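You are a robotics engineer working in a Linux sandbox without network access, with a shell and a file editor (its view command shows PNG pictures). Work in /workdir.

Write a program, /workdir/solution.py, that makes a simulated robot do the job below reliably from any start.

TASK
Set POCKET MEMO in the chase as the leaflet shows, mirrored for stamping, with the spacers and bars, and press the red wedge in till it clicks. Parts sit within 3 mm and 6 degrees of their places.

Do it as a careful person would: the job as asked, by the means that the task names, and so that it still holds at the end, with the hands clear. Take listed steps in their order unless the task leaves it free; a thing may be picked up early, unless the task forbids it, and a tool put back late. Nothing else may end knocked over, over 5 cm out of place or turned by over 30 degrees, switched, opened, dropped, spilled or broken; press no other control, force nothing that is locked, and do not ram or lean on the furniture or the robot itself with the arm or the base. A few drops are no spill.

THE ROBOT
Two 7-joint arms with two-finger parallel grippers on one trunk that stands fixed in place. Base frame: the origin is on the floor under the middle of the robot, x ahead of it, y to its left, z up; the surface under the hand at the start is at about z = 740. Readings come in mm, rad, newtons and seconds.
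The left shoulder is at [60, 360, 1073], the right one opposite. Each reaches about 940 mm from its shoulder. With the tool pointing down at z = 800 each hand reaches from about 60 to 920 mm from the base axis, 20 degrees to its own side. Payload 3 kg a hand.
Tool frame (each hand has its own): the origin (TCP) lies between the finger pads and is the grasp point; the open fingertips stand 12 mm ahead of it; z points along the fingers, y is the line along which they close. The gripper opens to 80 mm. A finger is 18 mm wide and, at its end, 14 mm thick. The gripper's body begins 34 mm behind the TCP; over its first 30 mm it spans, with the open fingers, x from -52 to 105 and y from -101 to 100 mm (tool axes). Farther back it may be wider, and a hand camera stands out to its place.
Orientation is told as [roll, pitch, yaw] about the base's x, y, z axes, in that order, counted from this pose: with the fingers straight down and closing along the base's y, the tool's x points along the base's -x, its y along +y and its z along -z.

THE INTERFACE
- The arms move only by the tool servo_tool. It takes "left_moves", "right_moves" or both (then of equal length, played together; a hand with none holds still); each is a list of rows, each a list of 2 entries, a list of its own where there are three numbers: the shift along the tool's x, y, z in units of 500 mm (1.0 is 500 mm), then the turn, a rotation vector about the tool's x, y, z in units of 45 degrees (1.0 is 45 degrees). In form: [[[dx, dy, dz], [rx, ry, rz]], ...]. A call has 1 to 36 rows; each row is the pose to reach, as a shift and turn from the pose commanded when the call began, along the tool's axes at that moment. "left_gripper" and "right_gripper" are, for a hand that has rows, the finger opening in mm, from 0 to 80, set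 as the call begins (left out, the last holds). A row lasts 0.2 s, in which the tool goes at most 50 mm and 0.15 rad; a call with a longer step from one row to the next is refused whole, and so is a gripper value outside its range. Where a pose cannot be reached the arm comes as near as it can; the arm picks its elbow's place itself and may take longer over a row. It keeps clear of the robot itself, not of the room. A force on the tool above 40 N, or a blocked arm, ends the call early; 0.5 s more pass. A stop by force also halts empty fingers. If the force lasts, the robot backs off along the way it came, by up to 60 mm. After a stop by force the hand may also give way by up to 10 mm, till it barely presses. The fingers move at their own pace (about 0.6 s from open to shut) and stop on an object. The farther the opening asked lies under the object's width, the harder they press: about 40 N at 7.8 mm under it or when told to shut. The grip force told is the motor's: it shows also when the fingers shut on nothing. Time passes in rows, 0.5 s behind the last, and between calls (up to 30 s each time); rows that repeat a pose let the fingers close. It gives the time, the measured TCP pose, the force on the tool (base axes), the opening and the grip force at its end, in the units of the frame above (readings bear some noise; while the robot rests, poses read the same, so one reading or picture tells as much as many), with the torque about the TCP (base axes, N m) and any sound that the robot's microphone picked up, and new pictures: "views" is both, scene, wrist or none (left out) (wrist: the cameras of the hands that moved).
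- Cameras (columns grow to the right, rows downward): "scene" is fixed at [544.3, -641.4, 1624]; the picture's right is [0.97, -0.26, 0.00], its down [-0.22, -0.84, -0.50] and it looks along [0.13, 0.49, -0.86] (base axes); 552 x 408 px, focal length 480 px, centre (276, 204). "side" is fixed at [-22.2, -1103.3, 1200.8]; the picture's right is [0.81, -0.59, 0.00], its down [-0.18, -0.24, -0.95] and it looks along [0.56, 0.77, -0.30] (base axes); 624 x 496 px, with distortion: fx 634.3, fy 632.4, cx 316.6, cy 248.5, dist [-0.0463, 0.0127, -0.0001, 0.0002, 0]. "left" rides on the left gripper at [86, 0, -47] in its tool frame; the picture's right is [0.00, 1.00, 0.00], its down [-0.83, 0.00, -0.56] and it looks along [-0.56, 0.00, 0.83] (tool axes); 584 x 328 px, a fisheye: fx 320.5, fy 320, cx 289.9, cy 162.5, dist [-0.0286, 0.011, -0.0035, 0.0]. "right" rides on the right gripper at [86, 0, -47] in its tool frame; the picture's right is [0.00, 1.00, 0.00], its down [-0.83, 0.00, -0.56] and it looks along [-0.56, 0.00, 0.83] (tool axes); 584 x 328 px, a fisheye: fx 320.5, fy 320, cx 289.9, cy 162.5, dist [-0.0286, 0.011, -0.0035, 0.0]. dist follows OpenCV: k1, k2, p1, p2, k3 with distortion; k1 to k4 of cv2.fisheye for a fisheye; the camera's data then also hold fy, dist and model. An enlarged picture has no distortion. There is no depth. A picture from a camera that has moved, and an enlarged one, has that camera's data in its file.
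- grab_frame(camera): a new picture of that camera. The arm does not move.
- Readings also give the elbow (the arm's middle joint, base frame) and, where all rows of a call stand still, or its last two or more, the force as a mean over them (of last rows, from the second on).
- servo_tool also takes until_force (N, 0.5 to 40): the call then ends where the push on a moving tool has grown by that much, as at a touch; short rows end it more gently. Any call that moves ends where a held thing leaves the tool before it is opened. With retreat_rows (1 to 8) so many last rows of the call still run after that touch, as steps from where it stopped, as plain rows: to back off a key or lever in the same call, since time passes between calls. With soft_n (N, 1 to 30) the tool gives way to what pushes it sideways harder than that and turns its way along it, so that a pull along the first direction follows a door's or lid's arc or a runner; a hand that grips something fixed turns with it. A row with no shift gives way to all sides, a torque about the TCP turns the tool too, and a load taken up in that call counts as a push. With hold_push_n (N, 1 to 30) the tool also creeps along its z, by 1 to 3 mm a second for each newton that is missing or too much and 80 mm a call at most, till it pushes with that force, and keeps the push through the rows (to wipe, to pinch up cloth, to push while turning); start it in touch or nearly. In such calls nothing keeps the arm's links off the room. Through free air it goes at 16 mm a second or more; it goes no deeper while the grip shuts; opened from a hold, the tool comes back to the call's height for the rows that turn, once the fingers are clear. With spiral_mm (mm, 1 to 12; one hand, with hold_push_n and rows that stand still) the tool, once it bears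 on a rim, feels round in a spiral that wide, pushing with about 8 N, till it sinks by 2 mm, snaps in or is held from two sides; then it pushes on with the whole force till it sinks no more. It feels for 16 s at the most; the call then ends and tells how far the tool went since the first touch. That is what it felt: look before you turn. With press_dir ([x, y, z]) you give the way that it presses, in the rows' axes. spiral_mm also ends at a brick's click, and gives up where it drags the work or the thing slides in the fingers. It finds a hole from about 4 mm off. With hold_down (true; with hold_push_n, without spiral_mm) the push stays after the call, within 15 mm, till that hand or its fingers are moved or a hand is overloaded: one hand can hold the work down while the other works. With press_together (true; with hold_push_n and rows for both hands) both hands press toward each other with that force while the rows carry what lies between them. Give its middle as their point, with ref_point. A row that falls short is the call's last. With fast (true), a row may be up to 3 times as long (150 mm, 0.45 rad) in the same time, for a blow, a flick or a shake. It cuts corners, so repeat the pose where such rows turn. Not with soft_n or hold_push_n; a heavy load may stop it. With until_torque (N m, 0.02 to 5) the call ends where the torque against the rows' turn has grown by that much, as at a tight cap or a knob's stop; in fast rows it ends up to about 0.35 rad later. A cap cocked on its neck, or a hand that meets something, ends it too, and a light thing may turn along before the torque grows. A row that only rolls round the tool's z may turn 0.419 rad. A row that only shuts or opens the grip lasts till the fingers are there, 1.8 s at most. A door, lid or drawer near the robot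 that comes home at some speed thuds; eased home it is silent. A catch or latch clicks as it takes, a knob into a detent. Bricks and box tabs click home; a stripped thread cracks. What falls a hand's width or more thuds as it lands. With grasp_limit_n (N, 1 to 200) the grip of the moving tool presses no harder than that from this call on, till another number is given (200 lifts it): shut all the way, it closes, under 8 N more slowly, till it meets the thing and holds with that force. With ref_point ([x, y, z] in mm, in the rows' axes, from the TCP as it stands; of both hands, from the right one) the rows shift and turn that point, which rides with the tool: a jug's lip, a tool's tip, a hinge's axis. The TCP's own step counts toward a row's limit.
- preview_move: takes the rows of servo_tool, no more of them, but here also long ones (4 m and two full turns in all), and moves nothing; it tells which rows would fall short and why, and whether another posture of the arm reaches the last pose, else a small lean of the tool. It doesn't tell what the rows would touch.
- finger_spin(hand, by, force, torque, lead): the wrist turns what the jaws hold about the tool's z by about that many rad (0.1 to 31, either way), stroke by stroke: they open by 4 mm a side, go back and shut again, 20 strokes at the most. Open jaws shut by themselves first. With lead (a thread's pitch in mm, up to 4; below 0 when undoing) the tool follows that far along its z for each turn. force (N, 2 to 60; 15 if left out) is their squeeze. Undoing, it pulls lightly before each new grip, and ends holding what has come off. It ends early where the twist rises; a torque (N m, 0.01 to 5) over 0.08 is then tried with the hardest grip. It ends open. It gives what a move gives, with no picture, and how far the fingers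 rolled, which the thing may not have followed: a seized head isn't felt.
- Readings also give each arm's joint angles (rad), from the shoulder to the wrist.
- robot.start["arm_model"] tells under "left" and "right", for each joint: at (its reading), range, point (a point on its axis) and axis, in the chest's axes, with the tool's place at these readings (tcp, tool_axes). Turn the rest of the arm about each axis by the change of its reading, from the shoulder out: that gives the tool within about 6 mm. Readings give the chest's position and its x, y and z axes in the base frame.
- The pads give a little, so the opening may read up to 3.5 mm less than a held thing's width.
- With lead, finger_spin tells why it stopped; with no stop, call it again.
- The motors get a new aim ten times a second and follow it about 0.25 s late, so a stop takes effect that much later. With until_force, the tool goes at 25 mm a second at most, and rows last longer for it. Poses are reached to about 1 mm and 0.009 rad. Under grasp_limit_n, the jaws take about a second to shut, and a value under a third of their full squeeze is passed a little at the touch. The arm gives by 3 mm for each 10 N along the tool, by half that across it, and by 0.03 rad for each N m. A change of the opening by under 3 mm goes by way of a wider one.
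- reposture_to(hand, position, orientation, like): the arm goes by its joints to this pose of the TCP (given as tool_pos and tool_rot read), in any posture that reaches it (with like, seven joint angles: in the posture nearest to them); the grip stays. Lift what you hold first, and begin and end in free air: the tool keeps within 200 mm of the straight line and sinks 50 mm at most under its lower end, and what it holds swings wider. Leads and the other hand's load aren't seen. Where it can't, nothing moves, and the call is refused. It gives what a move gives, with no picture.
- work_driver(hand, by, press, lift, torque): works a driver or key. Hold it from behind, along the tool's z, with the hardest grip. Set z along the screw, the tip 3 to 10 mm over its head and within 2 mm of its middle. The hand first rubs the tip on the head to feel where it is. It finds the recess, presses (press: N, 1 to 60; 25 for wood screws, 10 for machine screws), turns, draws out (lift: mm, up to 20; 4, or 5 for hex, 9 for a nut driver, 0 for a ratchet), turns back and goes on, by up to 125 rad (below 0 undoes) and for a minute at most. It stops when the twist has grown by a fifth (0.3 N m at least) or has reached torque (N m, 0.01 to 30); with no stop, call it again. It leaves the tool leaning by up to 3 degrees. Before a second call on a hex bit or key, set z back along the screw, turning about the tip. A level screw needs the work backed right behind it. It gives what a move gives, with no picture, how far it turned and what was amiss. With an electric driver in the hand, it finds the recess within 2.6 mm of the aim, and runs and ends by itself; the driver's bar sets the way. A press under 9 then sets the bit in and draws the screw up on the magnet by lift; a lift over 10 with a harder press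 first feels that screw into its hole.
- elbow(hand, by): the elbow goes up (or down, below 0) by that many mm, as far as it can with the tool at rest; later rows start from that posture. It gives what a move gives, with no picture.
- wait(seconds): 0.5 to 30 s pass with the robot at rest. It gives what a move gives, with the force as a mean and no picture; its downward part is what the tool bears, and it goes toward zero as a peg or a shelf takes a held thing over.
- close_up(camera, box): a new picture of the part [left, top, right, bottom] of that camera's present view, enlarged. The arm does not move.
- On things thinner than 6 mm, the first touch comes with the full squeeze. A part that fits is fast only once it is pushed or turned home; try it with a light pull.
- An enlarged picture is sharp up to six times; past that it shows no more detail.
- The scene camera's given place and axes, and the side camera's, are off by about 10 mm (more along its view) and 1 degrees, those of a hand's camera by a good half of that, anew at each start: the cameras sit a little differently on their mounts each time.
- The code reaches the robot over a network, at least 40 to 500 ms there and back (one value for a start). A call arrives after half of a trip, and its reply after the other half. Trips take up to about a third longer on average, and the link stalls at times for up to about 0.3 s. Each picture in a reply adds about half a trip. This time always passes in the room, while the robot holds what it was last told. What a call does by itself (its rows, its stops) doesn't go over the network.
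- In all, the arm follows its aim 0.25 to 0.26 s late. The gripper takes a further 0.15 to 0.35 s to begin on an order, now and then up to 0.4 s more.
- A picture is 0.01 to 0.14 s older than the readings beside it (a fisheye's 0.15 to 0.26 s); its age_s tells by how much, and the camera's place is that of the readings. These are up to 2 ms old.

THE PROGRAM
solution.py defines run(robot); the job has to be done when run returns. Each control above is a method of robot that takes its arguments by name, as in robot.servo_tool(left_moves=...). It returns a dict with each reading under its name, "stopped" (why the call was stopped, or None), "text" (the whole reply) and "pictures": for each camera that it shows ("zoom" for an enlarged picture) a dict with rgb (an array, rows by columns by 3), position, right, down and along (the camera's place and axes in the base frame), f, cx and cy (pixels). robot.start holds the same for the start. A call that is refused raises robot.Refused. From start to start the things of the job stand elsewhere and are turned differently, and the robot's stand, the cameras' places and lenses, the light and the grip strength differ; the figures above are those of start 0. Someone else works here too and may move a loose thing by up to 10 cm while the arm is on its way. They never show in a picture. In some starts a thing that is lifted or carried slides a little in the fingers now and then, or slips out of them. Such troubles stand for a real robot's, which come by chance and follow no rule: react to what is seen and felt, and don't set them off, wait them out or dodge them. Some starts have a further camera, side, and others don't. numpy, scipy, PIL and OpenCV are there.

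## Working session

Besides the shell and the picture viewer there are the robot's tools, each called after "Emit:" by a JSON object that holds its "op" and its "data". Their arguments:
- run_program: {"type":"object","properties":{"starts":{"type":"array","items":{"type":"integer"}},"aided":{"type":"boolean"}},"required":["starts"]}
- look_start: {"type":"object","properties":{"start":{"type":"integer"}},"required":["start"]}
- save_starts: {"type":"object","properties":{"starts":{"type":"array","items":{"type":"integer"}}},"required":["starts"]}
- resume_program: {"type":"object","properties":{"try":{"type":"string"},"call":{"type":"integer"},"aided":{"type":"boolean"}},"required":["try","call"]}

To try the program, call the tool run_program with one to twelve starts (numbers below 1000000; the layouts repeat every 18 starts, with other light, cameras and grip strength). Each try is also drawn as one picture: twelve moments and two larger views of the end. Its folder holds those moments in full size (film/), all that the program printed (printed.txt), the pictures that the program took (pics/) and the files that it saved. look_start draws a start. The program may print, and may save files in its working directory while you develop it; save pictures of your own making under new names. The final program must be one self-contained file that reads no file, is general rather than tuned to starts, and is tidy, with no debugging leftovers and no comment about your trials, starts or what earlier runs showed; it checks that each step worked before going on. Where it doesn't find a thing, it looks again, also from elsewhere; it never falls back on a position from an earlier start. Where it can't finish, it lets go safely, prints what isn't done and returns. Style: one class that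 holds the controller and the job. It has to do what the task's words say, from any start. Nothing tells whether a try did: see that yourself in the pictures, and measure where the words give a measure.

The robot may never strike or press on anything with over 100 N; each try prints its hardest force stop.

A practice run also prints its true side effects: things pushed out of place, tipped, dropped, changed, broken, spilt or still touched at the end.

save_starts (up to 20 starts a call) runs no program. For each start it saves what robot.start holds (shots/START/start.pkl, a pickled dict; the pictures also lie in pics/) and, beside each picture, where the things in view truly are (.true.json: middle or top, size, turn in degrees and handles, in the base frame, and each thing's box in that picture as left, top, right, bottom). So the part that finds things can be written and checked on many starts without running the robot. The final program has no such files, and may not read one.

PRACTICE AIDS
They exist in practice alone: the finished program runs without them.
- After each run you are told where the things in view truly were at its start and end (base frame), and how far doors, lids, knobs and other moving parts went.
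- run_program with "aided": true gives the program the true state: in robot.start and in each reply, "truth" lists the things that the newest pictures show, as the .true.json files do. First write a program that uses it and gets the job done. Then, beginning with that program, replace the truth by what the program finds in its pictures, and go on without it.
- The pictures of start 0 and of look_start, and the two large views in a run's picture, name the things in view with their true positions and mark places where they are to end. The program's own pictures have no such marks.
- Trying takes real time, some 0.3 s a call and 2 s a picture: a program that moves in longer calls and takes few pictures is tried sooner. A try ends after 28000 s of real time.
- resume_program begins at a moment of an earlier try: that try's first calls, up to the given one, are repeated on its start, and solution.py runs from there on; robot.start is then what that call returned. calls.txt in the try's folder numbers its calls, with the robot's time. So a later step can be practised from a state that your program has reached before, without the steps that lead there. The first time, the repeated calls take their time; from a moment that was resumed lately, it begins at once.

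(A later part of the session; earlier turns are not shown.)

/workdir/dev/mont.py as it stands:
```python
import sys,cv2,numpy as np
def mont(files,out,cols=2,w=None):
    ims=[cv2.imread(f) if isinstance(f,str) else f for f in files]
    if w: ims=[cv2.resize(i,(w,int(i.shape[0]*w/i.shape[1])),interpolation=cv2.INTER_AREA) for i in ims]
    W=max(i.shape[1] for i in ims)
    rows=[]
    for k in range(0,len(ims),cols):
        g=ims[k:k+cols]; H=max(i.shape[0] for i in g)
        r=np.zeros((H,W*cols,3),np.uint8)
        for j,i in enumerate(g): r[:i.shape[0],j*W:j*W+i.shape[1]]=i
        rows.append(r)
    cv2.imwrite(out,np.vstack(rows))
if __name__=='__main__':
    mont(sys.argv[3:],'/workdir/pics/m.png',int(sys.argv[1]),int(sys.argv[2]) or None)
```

```bash
cd /workdir && ls && cat src/a_vision.py
```

```text
dev
pics
runs
shots
solution.py
src
start0
"""Sets POCKET MEMO in a type chase as the leaflet shows and locks it with the wedge.

Lengths are in mm, angles in rad, and poses are 4 x 4 matrices in the base frame.
A part's frame lies in the middle of its body: x along the line of type, y toward
the head of the letter, z up.  The chase's frame lies in the middle of its floor,
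with y toward its tab.
"""
from functools import lru_cache
from itertools import product
from types import SimpleNamespace

import cv2
import numpy as np
from numpy.linalg import inv, norm
from scipy import ndimage
from scipy.optimize import least_squares
from scipy.spatial.transform import Rotation

DEG = np.pi / 180
UP = np.array([0.0, 0.0, 1.0])

# The kit.  N and F are spare sorts, known only so that they are left alone.
SIZE = {
    "P": (15.0, 22, 22), "O": (18.8, 22, 22), "C": (16.6, 22, 22), "K": (17.7, 22, 22),
    "E": (14.0, 22, 22), "T": (15.8, 22, 22), "M": (21.2, 22, 22),
    "N": (19.6, 22, 22), "F": (13.0, 22, 22),
    "spacer": (11.4, 22, 17), "wide bar": (98, 16, 14), "narrow bar": (98, 10, 14),
    "wedge": (50, 14, 17),
}
RELIEF = 1.3
GLYPH = {  # outlines of the mirrored faces, with the metal to the left
    "P": ["6.3,8.5 -1.2,8.5 -3.7,7.8 -5.5,5.9 -6.3,3 -5.6,.3 -3.5,-1.8 -1.1,-2.4 3.5,-2.4"
          " 3.5,-8.5 6.3,-8.5",
          "3.5,5.7 3.5,.4 -1,.4 -2.8,1.3 -3.4,3 -2.8,4.8 -1,5.7"],
    "O": ["8.1,2.9 7.3,5.7 5.3,7.7 2.6,8.5 -2.6,8.5 -5.3,7.7 -7.3,5.7 -8.1,2.9 -8.1,-2.9"
          " -7.3,-5.7 -5.3,-7.7 -2.6,-8.5 2.6,-8.5 5.3,-7.7 7.3,-5.7 8.1,-2.9",
          "5.3,2.8 5.3,-2.8 4.4,-4.8 2.4,-5.7 -2.4,-5.7 -4.4,-4.8 -5.3,-2.8 -5.3,2.8"
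          " -4.4,4.8 -2.4,5.7 2.4,5.7 4.4,4.8"],
    "C": ["7.1,3.6 5.5,6.7 2,8.5 -2.4,8.5 -5.4,6.7 -7.2,3 -4.9,2.1 -3.5,4.7 -1.9,5.7 1.2,5.7"
          " 3.1,5 4.3,3.2 4.3,-3.2 3.1,-5 1.2,-5.7 -1.9,-5.7 -3.5,-4.7 -4.9,-2.1 -7.2,-3"
          " -5.4,-6.7 -2.4,-8.5 2,-8.5 5.5,-6.7 7.1,-3.6"],
    "K": ["7.6,8.5 4.8,8.5 4.8,.9 -4.4,8.5 -7.6,8.5 -7.6,7.5 -.1,1.2 -7.6,-7.5 -7.6,-8.5"
          " -4.8,-8.5 2.1,-.5 4.8,-2.8 4.8,-8.5 7.6,-8.5"],
    "E": ["5.8,8.5 -5.8,8.5 -5.8,5.7 3,5.7 3,1.4 -4.5,1.4 -4.5,-1.4 3,-1.4 3,-5.7 -5.8,-5.7"
          " -5.8,-8.5 5.8,-8.5"],
    "T": ["6.7,8.5 -6.7,8.5 -6.7,5.7 -1.4,5.7 -1.4,-8.5 1.4,-8.5 1.4,5.7 6.7,5.7"],
    "M": ["9.4,8.4 6.6,8.4 6.5,7.3 0,-1.1 -6.5,7.3 -6.6,8.4 -9.4,8.4 -9.4,-8.5 -6.6,-8.5"
          " -6.6,2.9 0,-5.8 6.6,2.9 6.6,-8.5 9.4,-8.5"],
    "N": ["8.6,8.4 5.8,8.4 5.8,7.6 -5.8,-3.7 -5.8,8.4 -8.6,8.4 -8.6,-8.4 -5.8,-8.4 -5.8,-7.6"
          " 5.8,3.7 5.8,-8.4 8.6,-8.4"],
    "F": ["5.3,8.5 -5.3,8.5 -5.3,5.7 2.5,5.7 2.5,1.4 -4.1,1.4 -4.1,-1.4 2.5,-1.4 2.5,-8.5"
          " 5.3,-8.5"],
}
INNER_WIDTH, INNER_DEPTH, WALL, WALL_HEIGHT, FLOOR_HEIGHT = 99.0, 85.0, 12.0, 11.0, 8.0
GALLEY_WIDTH, GALLEY_FLOOR, GALLEY_RIM = 190.0, 4.0, 9.0
LEAFLET_WIDTH, LEAFLET_LENGTH, LEAFLET_SLOPE = 420.0, 325.0, 55 * DEG

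# Weights on the logarithms of red, green and blue under which a material stands out.
BRIGHT, DARK, STEEL, RED, BRASS, GREY = (1, 0, 0), (-1, 0, 0), (0, 0, 1), (1, -1, 0), (1, 0, -1), (-1, 0, 1)

# A finger, in the tool frame.
TIP, PAD_HALF_WIDTH, FINGER_THICKNESS = 12.0, 9.0, 14.5


# ---------------------------------------------------------------- geometry

def frame(position=(0, 0, 0), yaw=0.0, pitch=0.0, roll=0.0):
    pose = np.eye(4)
    pose[:3, :3] = Rotation.from_euler("xyz", [roll, pitch, yaw]).as_matrix()
    pose[:3, 3] = position
    return pose


def apply(pose, points):
    return np.asarray(points, float) @ pose[:3, :3].T + pose[:3, 3]


def nudged(pose, change):
    """The pose shifted by change[:3] and turned about its origin by change[3:], in base axes."""
    result = pose.copy()
    result[:3, 3] += change[:3]
    if len(change) > 3:
        result[:3, :3] = Rotation.from_rotvec(change[3:]).as_matrix() @ pose[:3, :3]
    return result


def heading(vector):
    return np.arctan2(vector[1], vector[0])


def wrap(angle, period=2 * np.pi):
    return (angle + period / 2) % period - period / 2


def hidden(points, eye, solids):
    """Which points a list of (pose, size) boxes hides from the eye."""
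    result = np.zeros(len(points), bool)
    for pose, size in solids:
        start = apply(inv(pose), points)
        ray = apply(inv(pose), eye) - start
        ray = ray / norm(ray, axis=1, keepdims=True) + 1e-9
        half = np.array(size) / 2 - 0.05
        one, other = (-half - start) / ray, (half - start) / ray
        enter, leave = np.minimum(one, other).max(1), np.maximum(one, other).min(1)
        result |= leave > np.maximum(enter, 1.0)
    return result


def clearance(points, solids):
    """The distance of each point from the nearest of the boxes, below zero inside one."""
    result = np.full(np.shape(points)[:-1], np.inf)
    for pose, size in solids:
        beyond = abs((points - pose[:3, 3]) @ pose[:3, :3]) - np.array(size) / 2
        distance = norm(np.maximum(beyond, 0), axis=-1) + np.minimum(beyond.max(-1), 0)
        result = np.minimum(result, distance)
    return result


def placed(pose, solids):
    return [(pose @ local, size) for local, size in solids]


def finger_solids(opening):
    solids = []
    for side in (-1, 1):
        solids.append((frame((0, side * (opening / 2 + 8), 1.5)), (19.5, 15.2, 22.5)))
        solids.append((frame((0, side * (opening / 2 + 18), -21)), (23, 20, 32)))
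    return solids


# ---------------------------------------------------------------- edge models

def edge_pieces(start, end, faces, polarity, length):
    """Cuts an edge into rows of (start, end, the normals of its two faces, polarity)."""
    start, end = np.array(start, float), np.array(end, float)
    count = max(1, round(norm(end - start) / length))
    inset = min(0.12, 1.5 / norm(end - start))
    cuts = start + np.linspace(inset, 1 - inset, count + 1)[:, None] * (end - start)
    return [(a, b, *faces, polarity) for a, b in zip(cuts, cuts[1:])]


def box_edges(width, depth, bottom, top, length, polarity=0, hollow=False):
    corners = [(width / 2, depth / 2), (-width / 2, depth / 2), (-width / 2, -depth / 2), (width / 2, -depth / 2)]
    sides = np.array([(0, 1, 0), (-1, 0, 0), (0, -1, 0), (1, 0, 0)]) * (-1 if hollow else 1)
    rows = []
    for i in range(4):
        a, b = corners[i - 1], corners[i]
        rows += edge_pieces((*a, top), (*b, top), (UP, sides[i - 1]), polarity, length)
        if not hollow:
            rows += edge_pieces((*a, bottom), (*b, bottom), (-UP, sides[i - 1]), 0, length)
            rows += edge_pieces((*b, bottom), (*b, top), (sides[i - 1], sides[i]), 0, length)
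    return rows


@lru_cache(None)
def model(kind):
    """The edges and the solid boxes of a part or of the chase, in its own frame."""
    if kind == "chase":
        width, depth = INNER_WIDTH + 2 * WALL, INNER_DEPTH + 2 * WALL
        rows = box_edges(width, depth, -FLOOR_HEIGHT, WALL_HEIGHT, 9)
        rows += box_edges(INNER_WIDTH, INNER_DEPTH, 0, WALL_HEIGHT, 9, hollow=True)
        solids = [(frame((0, 0, -FLOOR_HEIGHT / 2)), (width, depth, FLOOR_HEIGHT)),
                  (frame((0, depth / 2 + 7, -2)), (40, 14, 12))]
        for side in (-1, 1):
            solids.append((frame((side * (width - WALL) / 2, 0, WALL_HEIGHT / 2)), (WALL, depth, WALL_HEIGHT)))
            solids.append((frame((0, side * (depth - WALL) / 2, WALL_HEIGHT / 2)), (width, WALL, WALL_HEIGHT)))
    else:
        width, depth, height = SIZE[kind]
        rows = box_edges(width, depth, -height / 2, height / 2, 3.5 + width / 30, -(kind in GLYPH))
        for outline in outlines(kind):
            points = [(x, y, height / 2 + RELIEF) for x, y in outline]
            for a, b in zip(points, points[1:] + points[:1]):
                if norm(np.subtract(a, b)) > 1.7:
                    rows += edge_pieces(a, b, (UP, UP), 1, 4)
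        solids = [(frame(), SIZE[kind])]
    start, end, face, other, polarity = (np.array(column, float) for column in zip(*rows))
    return SimpleNamespace(start=start, end=end, faces=np.stack([face, other], 1), polarity=polarity,
                           solids=solids, radius=norm(start, axis=1).max())


def outlines(kind):
    return [np.array([point.split(",") for point in text.split()], float) for text in GLYPH.get(kind, [])]


# ---------------------------------------------------------------- fitting models to pictures

def project(view, points):
    local = apply(inv(view.camera), points)
    return view.centre + view.focal * local[..., :2] / np.maximum(local[..., 2:], 1.0)


def scan_edges(view, shape, pose, solids, reach):
    """The contrast across each visible edge of a model, up to reach mm to either side."""
    start, end = apply(pose, shape.start), apply(pose, shape.end)
    eye = view.camera[:3, 3]
    sight = eye - (start + end) / 2
    facing = np.einsum("nij,nj->ni", shape.faces @ pose[:3, :3].T, sight / norm(sight, axis=1, keepdims=True))
    a, b = project(view, start), project(view, end)
    limit = np.array(view.image.shape[1::-1]) - 4
    solids = solids + view.fingers + placed(pose, shape.solids)
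    keep = (facing.max(1) > 0.08) & (norm(b - a, axis=1) > 1.5)
    keep &= (np.minimum(a, b) > 3).all(1) & (np.maximum(a, b) < limit).all(1)
    keep &= ~hidden(start, eye, solids) & ~hidden(end, eye, solids)
    if keep.sum() < 6:
        return None
    a, along = a[keep], (b - a)[keep]
    normal = along[:, ::-1] * (1, -1) / norm(along, axis=1, keepdims=True)
    scale = view.focal / max(apply(inv(view.camera), pose[:3, 3])[2], 30)
    steps = int(2 * max(reach * scale, 2.5))
    offsets = np.arange(-steps, steps + 1) / 2
    grid = (a[:, None, None] + np.linspace(0, 1, 10)[:, None, None] * along[:, None, None]
            + offsets[:, None] * normal[:, None, None]).reshape(-1, len(offsets), 2).astype(np.float32)
    colours = cv2.remap(view.image, grid, None, cv2.INTER_LINEAR, borderMode=cv2.BORDER_REPLICATE)
    slope = 2 * np.gradient(colours.reshape(len(a), 10, -1, 3).mean(1), axis=1)
    contrast = norm(slope, axis=2) * (slope[..., 0] * shape.polarity[keep, None] >= 0)
    points = ((start + end) / 2)[keep]
    return SimpleNamespace(points=points, pixels=project(view, points), normal=normal, offsets=offsets,
                           contrast=contrast, scale=scale, outline=facing.min(1)[keep] < 0)


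def nearest_edges(scan):
    """The offset in pixels of the likeliest edge in each scanned strip, and a weight for it."""
    contrast, offsets = scan.contrast, scan.offsets
    strength = contrast / (contrast + 5)
    peak = (contrast[:, 1:-1] >= contrast[:, :-2]) & (contrast[:, 1:-1] > contrast[:, 2:])
    merit = peak * (strength * np.exp(-(offsets / offsets[-1]) ** 2))[:, 1:-1]
    rows, best = np.arange(len(contrast)), merit.argmax(1) + 1
    before, at, after = (contrast[rows, best + k] for k in (-1, 0, 1))
    between = np.clip((before - after) / np.minimum(before - 2 * at + after, -1e-6), -1, 1) / 4
    return offsets[best] + between, strength[rows, best] * (merit.max(1) > 0) * (at > 1.2)


def edge_motion(view, scan, origin):
    """How far each scanned edge moves in the picture for a small shift and turn of its model."""
    moves = [np.broadcast_to(axis, scan.points.shape) for axis in np.eye(3)]
    moves += [np.cross(axis, scan.points - origin) for axis in np.eye(3)]
    return np.stack([((project(view, scan.points + 1e-3 * move) - scan.pixels) * scan.normal).sum(1) * 1e3
                     for move in moves], 1)


def fit(views, kind, pose, solids=(), reach=4.0, turn=8 * DEG, axes=np.eye(3), slack=(0.7, 0.002)):
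    """Lays a model's edges on those in the views; gives the pose and the share of edges found.

    The pose is searched along the first two axes and about the third.  Slack is how far
    (mm, rad) it may be expected to lie out of that plane.
    """
    shape, solids = model(kind), list(solids)
    basis = np.kron(np.eye(2), axes)
    lost = SimpleNamespace(pose=pose, share=0.0, found=0, sought=0)
    step = max(0.3, reach / 12)
    shifts = np.linspace(-reach, reach, 2 * round(reach / step) + 1)
    turns = np.linspace(-turn, turn, 2 * min(12, int(np.ceil(turn * shape.radius / step / 1.5))) + 1)
    trials = np.array([(x, y, 0, 0, 0, angle) for x, y, angle in product(shifts, shifts, turns)]) @ basis.T
    votes = np.zeros(len(trials))
    for view in views:
        scan = scan_edges(view, shape, pose, solids, 1.5 * reach + turn * shape.radius)
        if scan:
            strength = scan.contrast / (scan.contrast + 6)
            strength = ndimage.maximum_filter1d(strength, 2 * round(step * scan.scale) + 1, axis=1)
            index = np.rint(2 * edge_motion(view, scan, pose[:3, 3]) @ trials.T).astype(int)
            index = np.clip(index + len(scan.offsets) // 2, 0, len(scan.offsets) - 1)
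            votes += np.take_along_axis(strength, index, 1).sum(0)
    pose = nudged(pose, trials[votes.argmax()])

    prior = basis @ np.diag(np.array([3, 3, slack[0], slack[1], slack[1], 0.2]) ** -2.0) @ basis.T
    moved = np.zeros(6)
    for width in (2 * step, 0.5, 0.35, 0.3, 0.3):
        matrix, pull, found, sought = prior.copy(), -prior @ moved, 0, 0
        for view in views:
            scan = scan_edges(view, shape, pose, solids, width)
            if scan:
                offset, weight = nearest_edges(scan)
                motion = edge_motion(view, scan, pose[:3, 3])
                found += ((weight > 0) & (abs(offset) < max(1.0, 0.17 * scan.scale))).sum()
                sought += len(offset)
                weight = weight / (1 + (2.5 * offset / scan.offsets[-1]) ** 2)
                matrix += motion.T @ (motion * weight[:, None])
                pull += motion.T @ (offset * weight)
        if not sought:
            return lost
        change = np.linalg.solve(matrix, pull)
        pose, moved = nudged(pose, change), moved + change
    return SimpleNamespace(pose=pose, share=found / sought, found=found, sought=sought)


def fit_mount(views, mount, chase):
    """Finds how a camera sits on its hand, and where the chase lies, from several views of it."""
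    def unpack(x):
        seat = mount @ nudged(frame(), x[:6])
        for view in views:
            view.camera = view.tool @ seat
        return seat, nudged(chase, (*x[6:9], 0, 0, x[9]))

    def misfit(x):
        pose = unpack(x)[1]
        errors = [((project(view, apply(pose, points)) - pixels) * normal).sum(1) * weight
                  for view, points, pixels, normal, weight in edges]
        return np.concatenate(errors + [x[:3] / 8, x[3:6] / 0.02, x[8:9] / 3])

    state = np.zeros(10)
    for stage, reach in enumerate((10, 8, 5, 3, 1.5, 0.7, 0.7, 0.7)):
        pose = unpack(state)[1]
        edges = []
        for view in views:
            seen = pose
            if stage == 0:
                seen = find_chase(top_view(view, pose[:3, 3], 130, 2), pose[:3, 3], 2)
            scan = seen is not None and scan_edges(view, model("chase"), seen, [], reach)
            if scan:
                offset, weight = nearest_edges(scan)
                if reach > 2:
                    offset = scan.offsets[scan.contrast.argmax(1)]
                    weight = scan.outline * (scan.contrast.max(1) / scan.contrast.max()) ** 2
                edges.append((view, apply(inv(seen), scan.points), scan.pixels + offset[:, None] * scan.normal,
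                              scan.normal, np.sqrt(weight)))
        state = least_squares(misfit, state, loss="soft_l1" if reach > 2 else "cauchy", f_scale=0.5,
                              x_scale=[1, 1, 1, .01, .01, .01, 1, 1, 1, .01]).x
    seat, pose = unpack(state)
    return seat, fit(views, "chase", pose, reach=0.6, turn=0)


# ---------------------------------------------------------------- finding things in pictures

def top_view(view, centre, half, step):
    """The logarithm of the view's colours on a level square (columns along x); NaN where unseen."""
    ticks = np.arange(-round(half / step), round(half / step) + 1) * step
    points = np.stack([*np.meshgrid(ticks, ticks), np.zeros((len(ticks),) * 2)], -1) + centre
    blur = 0.4 * step * view.focal / norm(view.camera[:3, 3] - centre)
    image = np.log(cv2.GaussianBlur(view.image, (0, 0), max(blur - 0.4, 0.1)) + 12)
    for pose, size in view.fingers:
        corners = apply(pose, np.array(list(product((-0.55, 0.55), repeat=3))) * size)
        cv2.fillConvexPoly(image, cv2.convexHull(project(view, corners).astype(np.int32)), (np.nan,) * 3)
    return cv2.remap(image, project(view, points).astype(np.float32), None, cv2.INTER_LINEAR,
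                     borderValue=(np.nan,) * 3)


def pattern(width, depth, polygons, step):
    """A picture of polygons (ones) on a rectangle of ground (zeros), columns along x."""
    count = np.array([round(width / step), round(depth / step)])
    fine = np.zeros(8 * count[::-1], np.uint8)
    cv2.fillPoly(fine, [np.rint(np.array(p) * 8 / step + 4 * count - 0.5).astype(np.int32) for p in polygons], 255)
    coarse = cv2.resize(fine.astype(np.float32) / 255, tuple(count), interpolation=cv2.INTER_AREA)
    return cv2.GaussianBlur(coarse, (0, 0), 0.6)


def rectangle(width, depth, y=0.0):
    return np.array([(1, 1), (-1, 1), (-1, -1), (1, -1)]) * (width / 2, depth / 2) + (0, y)


def match(top, centre, step, colour, patterns, yaws, least, faint=0.1):
    """Where named patterns show in a top view, as (score, name, pose), the best first.

    Contrast below about faint counts for little.
    """
    image = (top @ np.array(colour, np.float32))
    middle = (len(image) - 1) / 2
    side = int(1.42 * len(image))
    chequer = (np.indices((side, side)).sum(0) % 2 * 2 - 1).astype(np.float32)
    hits = []
    for yaw in yaws:
        turn = frame(yaw=yaw)[:2, :2]
        turned = cv2.warpAffine(image, np.c_[turn, middle - turn @ np.full(2, (side - 1) / 2)], (side, side),
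                                flags=cv2.INTER_LINEAR | cv2.WARP_INVERSE_MAP, borderValue=np.nan)
        left, upper, width, height = cv2.boundingRect(np.isfinite(turned).astype(np.uint8))
        turned = np.where(np.isfinite(turned), turned + faint * chequer, np.nanmean(image) + 2 * chequer)
        turned = turned[upper:upper + height, left:left + width].astype(np.float32)
        for name, picture in patterns.items():
            if height <= len(picture) or width <= picture.shape[1]:
                continue
            score = cv2.matchTemplate(turned, picture, cv2.TM_CCOEFF_NORMED)
            for row, column in np.argwhere((score > least) & (score == cv2.dilate(score, np.ones((9, 9))))):
                pixel = np.array([left + column, upper + row]) + (np.array(picture.shape[::-1]) - side) / 2
                hits.append((score[row, column], name, frame(centre + (*(turn @ pixel * step), 0), yaw)))
    return sorted(hits, key=lambda hit: -hit[0])


def distinct(hits, distance):
    kept = []
    for hit in hits:
        if all(norm(hit[2][:2, 3] - other[2][:2, 3]) > distance for other in kept):
            kept.append(hit)
    return kept


def along_sight(view, point, height):
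    """The place at that height on the line of sight through a point."""
    eye = view.camera[:3, 3]
    return eye + (point - eye) * (height - eye[2]) / (point[2] - eye[2])


def find_chase(top, centre, step):
    """The rough pose of the chase in a top view, or None.  Its brass tab tells which way it faces."""
    width, depth = INNER_WIDTH + 2 * WALL, INNER_DEPTH + 2 * WALL
    shape = {"chase": pattern(width + 20, depth + 20, [rectangle(width + 2, depth + 2)], step)}
    hits = match(top, centre, step, np.add(GREY, np.multiply(DARK, 0.4)), shape, np.arange(0, 180, 3) * DEG, 0.6)
    if not hits:
        return None

    def brass_at_tab(pose):
        spots = apply(pose, [(x, depth / 2 + y, 0) for x in (-12, -4, 4, 12) for y in (6, 9, 12)])
        pixels = (spots - centre)[:, 1::-1].T / step + (len(top) - 1) / 2
        return np.nan_to_num(ndimage.map_coordinates(top @ BRASS, pixels, order=0)).mean()

    return max((hits[0][2], hits[0][2] @ frame(yaw=np.pi)), key=brass_at_tab)


def find_galleys(top, centre, step):
    shape = {"galley": pattern(GALLEY_WIDTH + 24, GALLEY_WIDTH + 24, [rectangle(GALLEY_WIDTH, GALLEY_WIDTH)], step)}
    hits = match(top, centre, step, GREY, shape, np.arange(-45, 45, 2) * DEG, 0.6)
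    return [pose for _, _, pose in distinct(hits, 150)]


def find_leaflet(top, centre, step):
    """The middle of the leaflet's lower edge, with y pointing away from the reader, or None."""
    shape = {"foot": pattern(LEAFLET_WIDTH + 50, 36, [rectangle(LEAFLET_WIDTH, 18, 9)], step)}
    hits = match(top, centre, step, STEEL, shape, np.arange(-135, -45, 1.5) * DEG, 0.55)
    return hits[0][2] if hits else None


def find_types(view, centre, half, table):
    """Upright types within half of centre, as (score, letter, pose of the face at a nominal height)."""
    def search(middle, reach, step, turn, least):
        faces = {letter: pattern(SIZE[letter][0] - 0.5, 21, outlines(letter), step) for letter in GLYPH}
        return match(top_view(view, middle, reach, step), middle, step, BRIGHT, faces,
                     np.arange(0, 360, turn) * DEG, least, faint=0.12)

    rough = distinct(search(np.array([*centre[:2], table + 25]), half, 1.0, 15, 0.62), 9)
    hits = [hit for _, _, pose in rough for hit in search(pose[:3, 3], 20, 0.4, 5, 0.74)[:1]]
    return distinct(sorted(hits, key=lambda hit: -hit[0]), 9)


def restings():
    """The turns that put a plain block on each of its three kinds of face."""
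    return [frame(), frame(pitch=np.pi / 2), frame(roll=np.pi / 2)]


def extent(kind, pose):
    """How far a part reaches along the base axes."""
    return abs(pose[:3, :3]) @ SIZE[kind]


def find_blocks(view, centre, half, table, kind, colour):
    """Likely places of a plain block, as (score, index of its resting, pose of the top face)."""
    step, turn = (1.0, 15) if max(SIZE[kind]) < 30 else (1.5, 4)
    faces = {}
    for index, rest in enumerate(restings()):
        width, depth, height = extent(kind, rest)
        if height < 30:
            faces[index] = pattern(width + 10, depth + 10, [rectangle(width, depth)], step)
    middle = np.array([*centre[:2], table + 15])
    hits = match(top_view(view, middle, half, step), middle, step, colour, faces,
                 np.arange(0, 180, turn) * DEG, 0.45, faint=0.06)
    return distinct(hits, 0.6 * max(SIZE[kind]))
```

```bash
cd /workdir && cat dev/load.py dev/t1.py dev/base2.py dev/collect.py; ls runs dev src
```

```text
import sys,pickle,glob,time; sys.path.insert(0,'/workdir/src'); sys.path.insert(0,'/workdir/dev')
from a_vision import *
from mont import mont
np.set_printoptions(suppress=True,linewidth=200,precision=3)
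M0=np.eye(4); M0[:3,:3]=Rotation.from_matrix(np.array([[0,1,0],[-.8261,0,-.5635],[-.5635,0,.8261]]).T).as_matrix(); M0[:3,3]=[86,0,-47]
def mkview(d,mount=M0):
    pic=d['pic']; tool=np.eye(4); tool[:3,3]=d['pose'][0]
    tool[:3,:3]=Rotation.from_matrix(np.array([pic['right'],pic['down'],pic['along']]).T).as_matrix()@M0[:3,:3].T
    return SimpleNamespace(hand=d['hand'],tool=tool,camera=tool@mount,focal=pic['f'],centre=np.array([pic['cx'],pic['cy']]),rgb=pic['rgb'],
        image=cv2.GaussianBlur(pic['rgb'].astype(np.float32),(0,0),0.8),fingers=placed(tool,finger_solids(d['w'])))
def draw(view,items,solids=[]):
    im=np.clip(view.image[:,:,::-1]*1.2,0,255).astype(np.uint8).copy()
    for kind,pose in items:
        s=scan_edges(view,model(kind),pose,list(solids),.3)
        if s:
            o,w=nearest_edges(s)
            for p,oo,ww in zip(s.pixels,o,w): cv2.circle(im,tuple(np.round(p*16).astype(int)),28,(0,255,0) if ww>0 and abs(oo)<max(1,.17*s.scale) else (0,0,255),-1,cv2.LINE_AA,4)
    return im
from load import *
NAME={'blank spacer':'spacer','locking wedge':'wedge','wide bar':'wide bar','narrow bar':'narrow bar',**{f'letter {c.lower()} type':c for c in GLYPH}}
if __name__=='__main__':
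 for run in sys.argv[1:]:
    D=pickle.load(open(f'/workdir/runs/{run}/data.pkl','rb'))
    c=np.mean([t['centre'] for t in D[-1]['things'] if 'galley' in t['name']],axis=0)+[-27,0,4]
    M={}
    for h in ('left','right'):
        t0=time.time()
        M[h],r=fit_mount([mkview(d) for d in D if d['tag']=='chase' and d['hand']==h],M0,frame(c,-np.pi/2))
        print(h,M[h][:3,3],Rotation.from_matrix(M[h][:3,:3]@M0[:3,:3].T).as_rotvec(),r.pose[:3,3],heading(r.pose[:,0])/DEG,r.share,time.time()-t0)
    for d in D:
        if d['tag']!='piece' or d['thing']['name'] not in NAME or d['thing']['tilt']: continue
        t=d['thing']; k=NAME[t['name']]; v=mkview(d,M[d['hand']])
        p=frame([*t['centre'][:2],t['foot_top_z'][0]+SIZE[k][2]/2],t['yaw']*DEG)
        r=fit([v],k,p,slack=(3,.002))
        print('  ',d['hand'][0],k[:6],p[:2,3],(r.pose-p)[:3,3].round(1),round(wrap(heading(r.pose[:,0])-t['yaw']*DEG)/DEG,1),round(r.share,2),r.sought)
import numpy as np, cv2, pickle, os, time
from scipy.spatial.transform import Rotation as Rot
np.set_printoptions(suppress=True,linewidth=200)
R0=np.diag([-1.,1,-1])
def rpy(r,p,y): return Rot.from_euler('xyz',[r,p,y]).as_matrix()@R0
def yt(yaw,tilt=0): return rpy(0,np.radians(tilt),np.radians(yaw))
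class B:
    def __init__(s,robot):
        s.r=robot; s.last=robot.start; s.cmd={h:s.pose(h) for h in ('left','right')}; s.data=[]
        s.ang={h:np.degrees(np.array(s.last[h+'_tool_rot'])[[2,1]]) for h in ('left','right')}
    def pose(s,h):
        return np.array(s.last[h+'_tool_pos']), rpy(*s.last[h+'_tool_rot'])
    def rep(s,h,tag):
        p1,R1=s.pose(h); p,R=s.cmd[h]
        extra=[l for l in s.last['text'].split('\n') if not l.startswith(('left','right','chest','time'))]
        print(tag,h[0],np.round(p,1),'err',np.round(p1-p,1),np.round(1000*Rot.from_matrix(R1@R.T).as_rotvec()),'F',s.last[h+'_ft_force'],'w',s.last[h+'_gripper_width'],s.last[h+'_gripper_force'],'t',s.last['time'],[e[:90] for e in extra] or '')
    def wait(s,h,t=1):
        s.last=s.r.wait(seconds=t); s.rep(h,'  w')
    def move(s,h,p,yaw=None,tilt=None,step=40,rstep=7,grip=None,hold=0,quiet=False,**kw):
        p0,Ra=s.cmd[h]; a0=s.ang[h]; p=np.array(p,float)
        a1=np.array([a0[0] if yaw is None else yaw,a0[1] if tilt is None else tilt],float)
        n=int(max(1,np.ceil(np.linalg.norm(p-p0)/step),np.ceil(np.linalg.norm(a1-a0)/rstep)))
        path=[(p0+(p-p0)*i/n,yt(*(a0+(a1-a0)*i/n))) for i in range(1,n+1)]; path+=[path[-1]]*hold
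        for k in range(0,len(path),36):
            p0,Ra=s.cmd[h]
            a={h+'_moves':[[list(Ra.T@(q-p0)/500),list(Rot.from_matrix(Ra.T@R).as_rotvec()/(np.pi/4))] for q,R in path[k:k+36]]}
            if grip is not None: a[h+'_gripper']=grip
            s.last=s.r.servo_tool(**a,**kw); s.cmd[h]=path[k:k+36][-1]
            if s.last['stopped']: break
        s.ang[h]=a1
        if not quiet: s.rep(h,'mv')
        p1,R1=s.pose(h); R=s.cmd[h][1]
        if s.last['stopped'] or np.linalg.norm(p1-p)>5 or Rot.from_matrix(R1@R.T).magnitude()>.03:
            if quiet: s.rep(h,'resync')
            s.cmd[h]=(p1,R1)
        return s.last
    def by(s,h,d,**kw): return s.move(h,s.cmd[h][0]+d,**kw)
    def zoom(s,h,box,tag='',**kw):
        r=s.r.close_up(camera=h,box=box)
        s.data.append(dict(tag=tag,hand=h,pic=r['pictures']['zoom'],pose=s.pose(h),w=s.last[h+'_gripper_width'],truth=r.get('truth'),**kw))
        return r.get('truth')
    def aim(s,h,target,half,tag='',**kw):
        p,R=s.pose(h); q=R.T@(np.array(target)-p)-[86,0,-47]
        q=np.array([[0,1,0],[-.826,0,-.5635],[-.5635,0,.826]])@q; r=np.hypot(q[0],q[1]); th=np.arctan2(r,q[2])
        c=np.array([290,162.5])+320*th*(1-.0286*th*th)*q[:2]/max(r,1e-6); hp=min(164,320*half/np.linalg.norm(q))
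        c=np.clip(c,hp,[584-hp,328-hp])
        return s.zoom(h,[c[0]-hp,c[1]-hp,c[0]+hp,c[1]+hp],tag,**kw)
    def look(s,h,target,yaw,tilt,dist,half,tag='',**kw):
        R=yt(yaw,tilt)
        cam=np.array(target)-dist*(R@np.array([-0.4695,0,0.883]))
        s.move(h,cam-R@np.array([86,0,-47]),yaw,tilt,hold=3,quiet=True)
        return s.aim(h,target,half,tag,**kw)
    def save(s): pickle.dump(s.data,open('data.pkl','wb'))
    def true(s,h,*names):
        r=s.r.grab_frame(camera=h)
        print([(t['name'],t['centre'],t['yaw'],t['tilt'],t['foot_top_z']) for t in r['truth'] if any(n in t['name'] for n in names)])
        return [t for t in r['truth'] if any(n in t['name'] for n in names)]
import numpy as np, cv2, pickle, os, time
from scipy.spatial.transform import Rotation as Rot
np.set_printoptions(suppress=True,linewidth=200)
R0=np.diag([-1.,1,-1])
def rpy(r,p,y): return Rot.from_euler('xyz',[r,p,y]).as_matrix()@R0
def yt(yaw,tilt=0): return rpy(0,np.radians(tilt),np.radians(yaw))
class B:
    def __init__(s,robot):
        s.r=robot; s.last=robot.start; s.cmd={h:s.pose(h) for h in ('left','right')}; s.data=[]
        s.ang={h:np.degrees(np.array(s.last[h+'_tool_rot'])[[2,1]]) for h in ('left','right')}
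    def pose(s,h):
        return np.array(s.last[h+'_tool_pos']), rpy(*s.last[h+'_tool_rot'])
    def rep(s,h,tag):
        p1,R1=s.pose(h); p,R=s.cmd[h]
        extra=[l for l in s.last['text'].split('\n') if not l.startswith(('left','right','chest','time'))]
        print(tag,h[0],np.round(p,1),'err',np.round(p1-p,1),np.round(1000*Rot.from_matrix(R1@R.T).as_rotvec()),'F',s.last[h+'_ft_force'],'w',s.last[h+'_gripper_width'],s.last[h+'_gripper_force'],'t',s.last['time'],[e[:90] for e in extra] or '')
    def wait(s,h,t=1):
        s.last=s.r.wait(seconds=t); s.rep(h,'  w')
    def move(s,h,p,yaw=None,tilt=None,step=40,rstep=7,grip=None,hold=0,quiet=False,**kw):
        p0,Ra=s.cmd[h]; a0=s.ang[h]; p=np.array(p,float)
        a1=np.array([a0[0] if yaw is None else yaw,a0[1] if tilt is None else tilt],float)
        n=int(max(1,np.ceil(np.linalg.norm(p-p0)/step),np.ceil(np.linalg.norm(a1-a0)/rstep)))
        path=[(p0+(p-p0)*i/n,yt(*(a0+(a1-a0)*i/n))) for i in range(1,n+1)]; path+=[path[-1]]*hold
        for k in range(0,len(path),36):
            p0,Ra=s.cmd[h]
            a={h+'_moves':[[list(Ra.T@(q-p0)/500),list(Rot.from_matrix(Ra.T@R).as_rotvec()/(np.pi/4))] for q,R in path[k:k+36]]}
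            if grip is not None: a[h+'_gripper']=grip
            s.last=s.r.servo_tool(**a,**kw); s.cmd[h]=path[k:k+36][-1]
            if s.last['stopped']: break
        s.ang[h]=a1
        if not quiet: s.rep(h,'mv')
        p1,R1=s.pose(h); R=s.cmd[h][1]
        if s.last['stopped'] or np.linalg.norm(p1-p)>5 or Rot.from_matrix(R1@R.T).magnitude()>.03:
            if quiet: s.rep(h,'resync')
            s.cmd[h]=(p1,R1)
        return s.last
    def by(s,h,d,**kw): return s.move(h,s.cmd[h][0]+d,**kw)
    def zoom(s,h,box,tag='',**kw):
        r=s.r.close_up(camera=h,box=box)
        s.data.append(dict(tag=tag,hand=h,pic=r['pictures']['zoom'],pose=s.pose(h),w=s.last[h+'_gripper_width'],truth=r.get('truth'),**kw))
        return r.get('truth')
    def aim(s,h,target,half,tag='',**kw):
        p,R=s.pose(h); q=R.T@(np.array(target)-p)-[86,0,-47]
        q=np.array([[0,1,0],[-.826,0,-.5635],[-.5635,0,.826]])@q; r=np.hypot(q[0],q[1]); th=np.arctan2(r,q[2])
        c=np.array([290,162.5])+320*th*(1-.0286*th*th)*q[:2]/max(r,1e-6); hp=min(164,320*half/np.linalg.norm(q))
        c=np.clip(c,hp,[584-hp,328-hp])
        return s.zoom(h,[c[0]-hp,c[1]-hp,c[0]+hp,c[1]+hp],tag,**kw)
    def look(s,h,target,yaw,tilt,dist,half,tag='',**kw):
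        R=yt(yaw,tilt)
        cam=np.array(target)-dist*(R@np.array([-0.4695,0,0.883]))
        s.move(h,cam-R@np.array([86,0,-47]),yaw,tilt,hold=3,quiet=True)
        return s.aim(h,target,half,tag,**kw)
    def save(s): pickle.dump(s.data,open('data.pkl','wb'))
    def true(s,h,*names):
        r=s.r.grab_frame(camera=h)
        print([(t['name'],t['centre'],t['yaw'],t['tilt'],t['foot_top_z']) for t in r['truth'] if any(n in t['name'] for n in names)])
        return [t for t in r['truth'] if any(n in t['name'] for n in names)]
def run(robot):
    b=B(robot); things=[]
    def note(T):
        for t in T or []:
            if not any(t['name']==u['name'] and np.linalg.norm(np.subtract(t['centre'],u['centre']))<10 for u in things): things.append(t)
    note(robot.start['truth'])
    park={'left':[380,390,1080],'right':[380,-460,1080]}
    for h in park: b.move(h,park[h],quiet=True)
    for h,ys in (('right',(-470,-165)),('left',(400,125))):
        for y,far in ((ys[0],0),(ys[1],0),(ys[1],1),(ys[0],1)):
            tilt=5 if far else 34
            b.move(h,np.array([630 if far else 510,y,1130])-yt(0,tilt)@[86,0,-47],0,tilt,hold=3,quiet=True)
            note(b.zoom(h,[166,0,414,248] if far else [126,0,454,328],'survey'))
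        b.move(h,park[h],0,0,quiet=True)
    gs=[t['centre'] for t in things if 'galley' in t['name']]
    c=np.mean(gs,axis=0)+[-30,0,15]
    for h,sg in (('right',1),('left',-1)):
        az=np.degrees(np.arctan2(c[1]+360*sg,c[0]-60))
        for dy in (-100*sg,100*sg):
            b.move(h,c+[-50,dy,220],0,0,hold=3,quiet=True); b.aim(h,c,100,'chase')
        for yaw,tilt,d in [(90*sg,0,190),(90*sg,34,190),(az+170*sg,25,240)]:
            note(b.look(h,c,yaw,tilt,d,95,'chase'))
        b.move(h,[500,-300*sg,1000],0,0,quiet=True)
        for t in things:
            x,y,z=t['centre']
            if not any(k in t['name'] for k in ('letter','spacer','bar','wedge')) or (y<=0)!=(h=='right'): continue
            r=np.hypot(x-60,y+360*sg); az=np.degrees(np.arctan2(y+360*sg,x-60))
            tilt=np.clip((740-r)/4,-28,0)
            b.look(h,[x,y,755],az,tilt,190,70 if 'bar' in t['name'] else 45,'piece',thing=t)
        b.move(h,park[h],0,0,quiet=True)
    b.data.append(dict(tag='truth',things=things))
    b.save()
dev:
G.pkl
base0.py
base1.py
base2.py
cal0.npy
cal0.py
cal1.py
cal18.npy
collect.py
fit0.py
glyph0.py
glyph1.py
glyphmasks.pkl
load.py
mont.py
t1.py
t2.py
vis0.py

runs:
002_start0
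003_start0
004_start0
005_start18
006_start0
007_start12
007_start13
007_start7
007_start8
008_start18
008_start19
008_start20
008_start21
008_start22
008_start23
008_start24
008_start26
008_start28
008_start29

src:
a_vision.py
```

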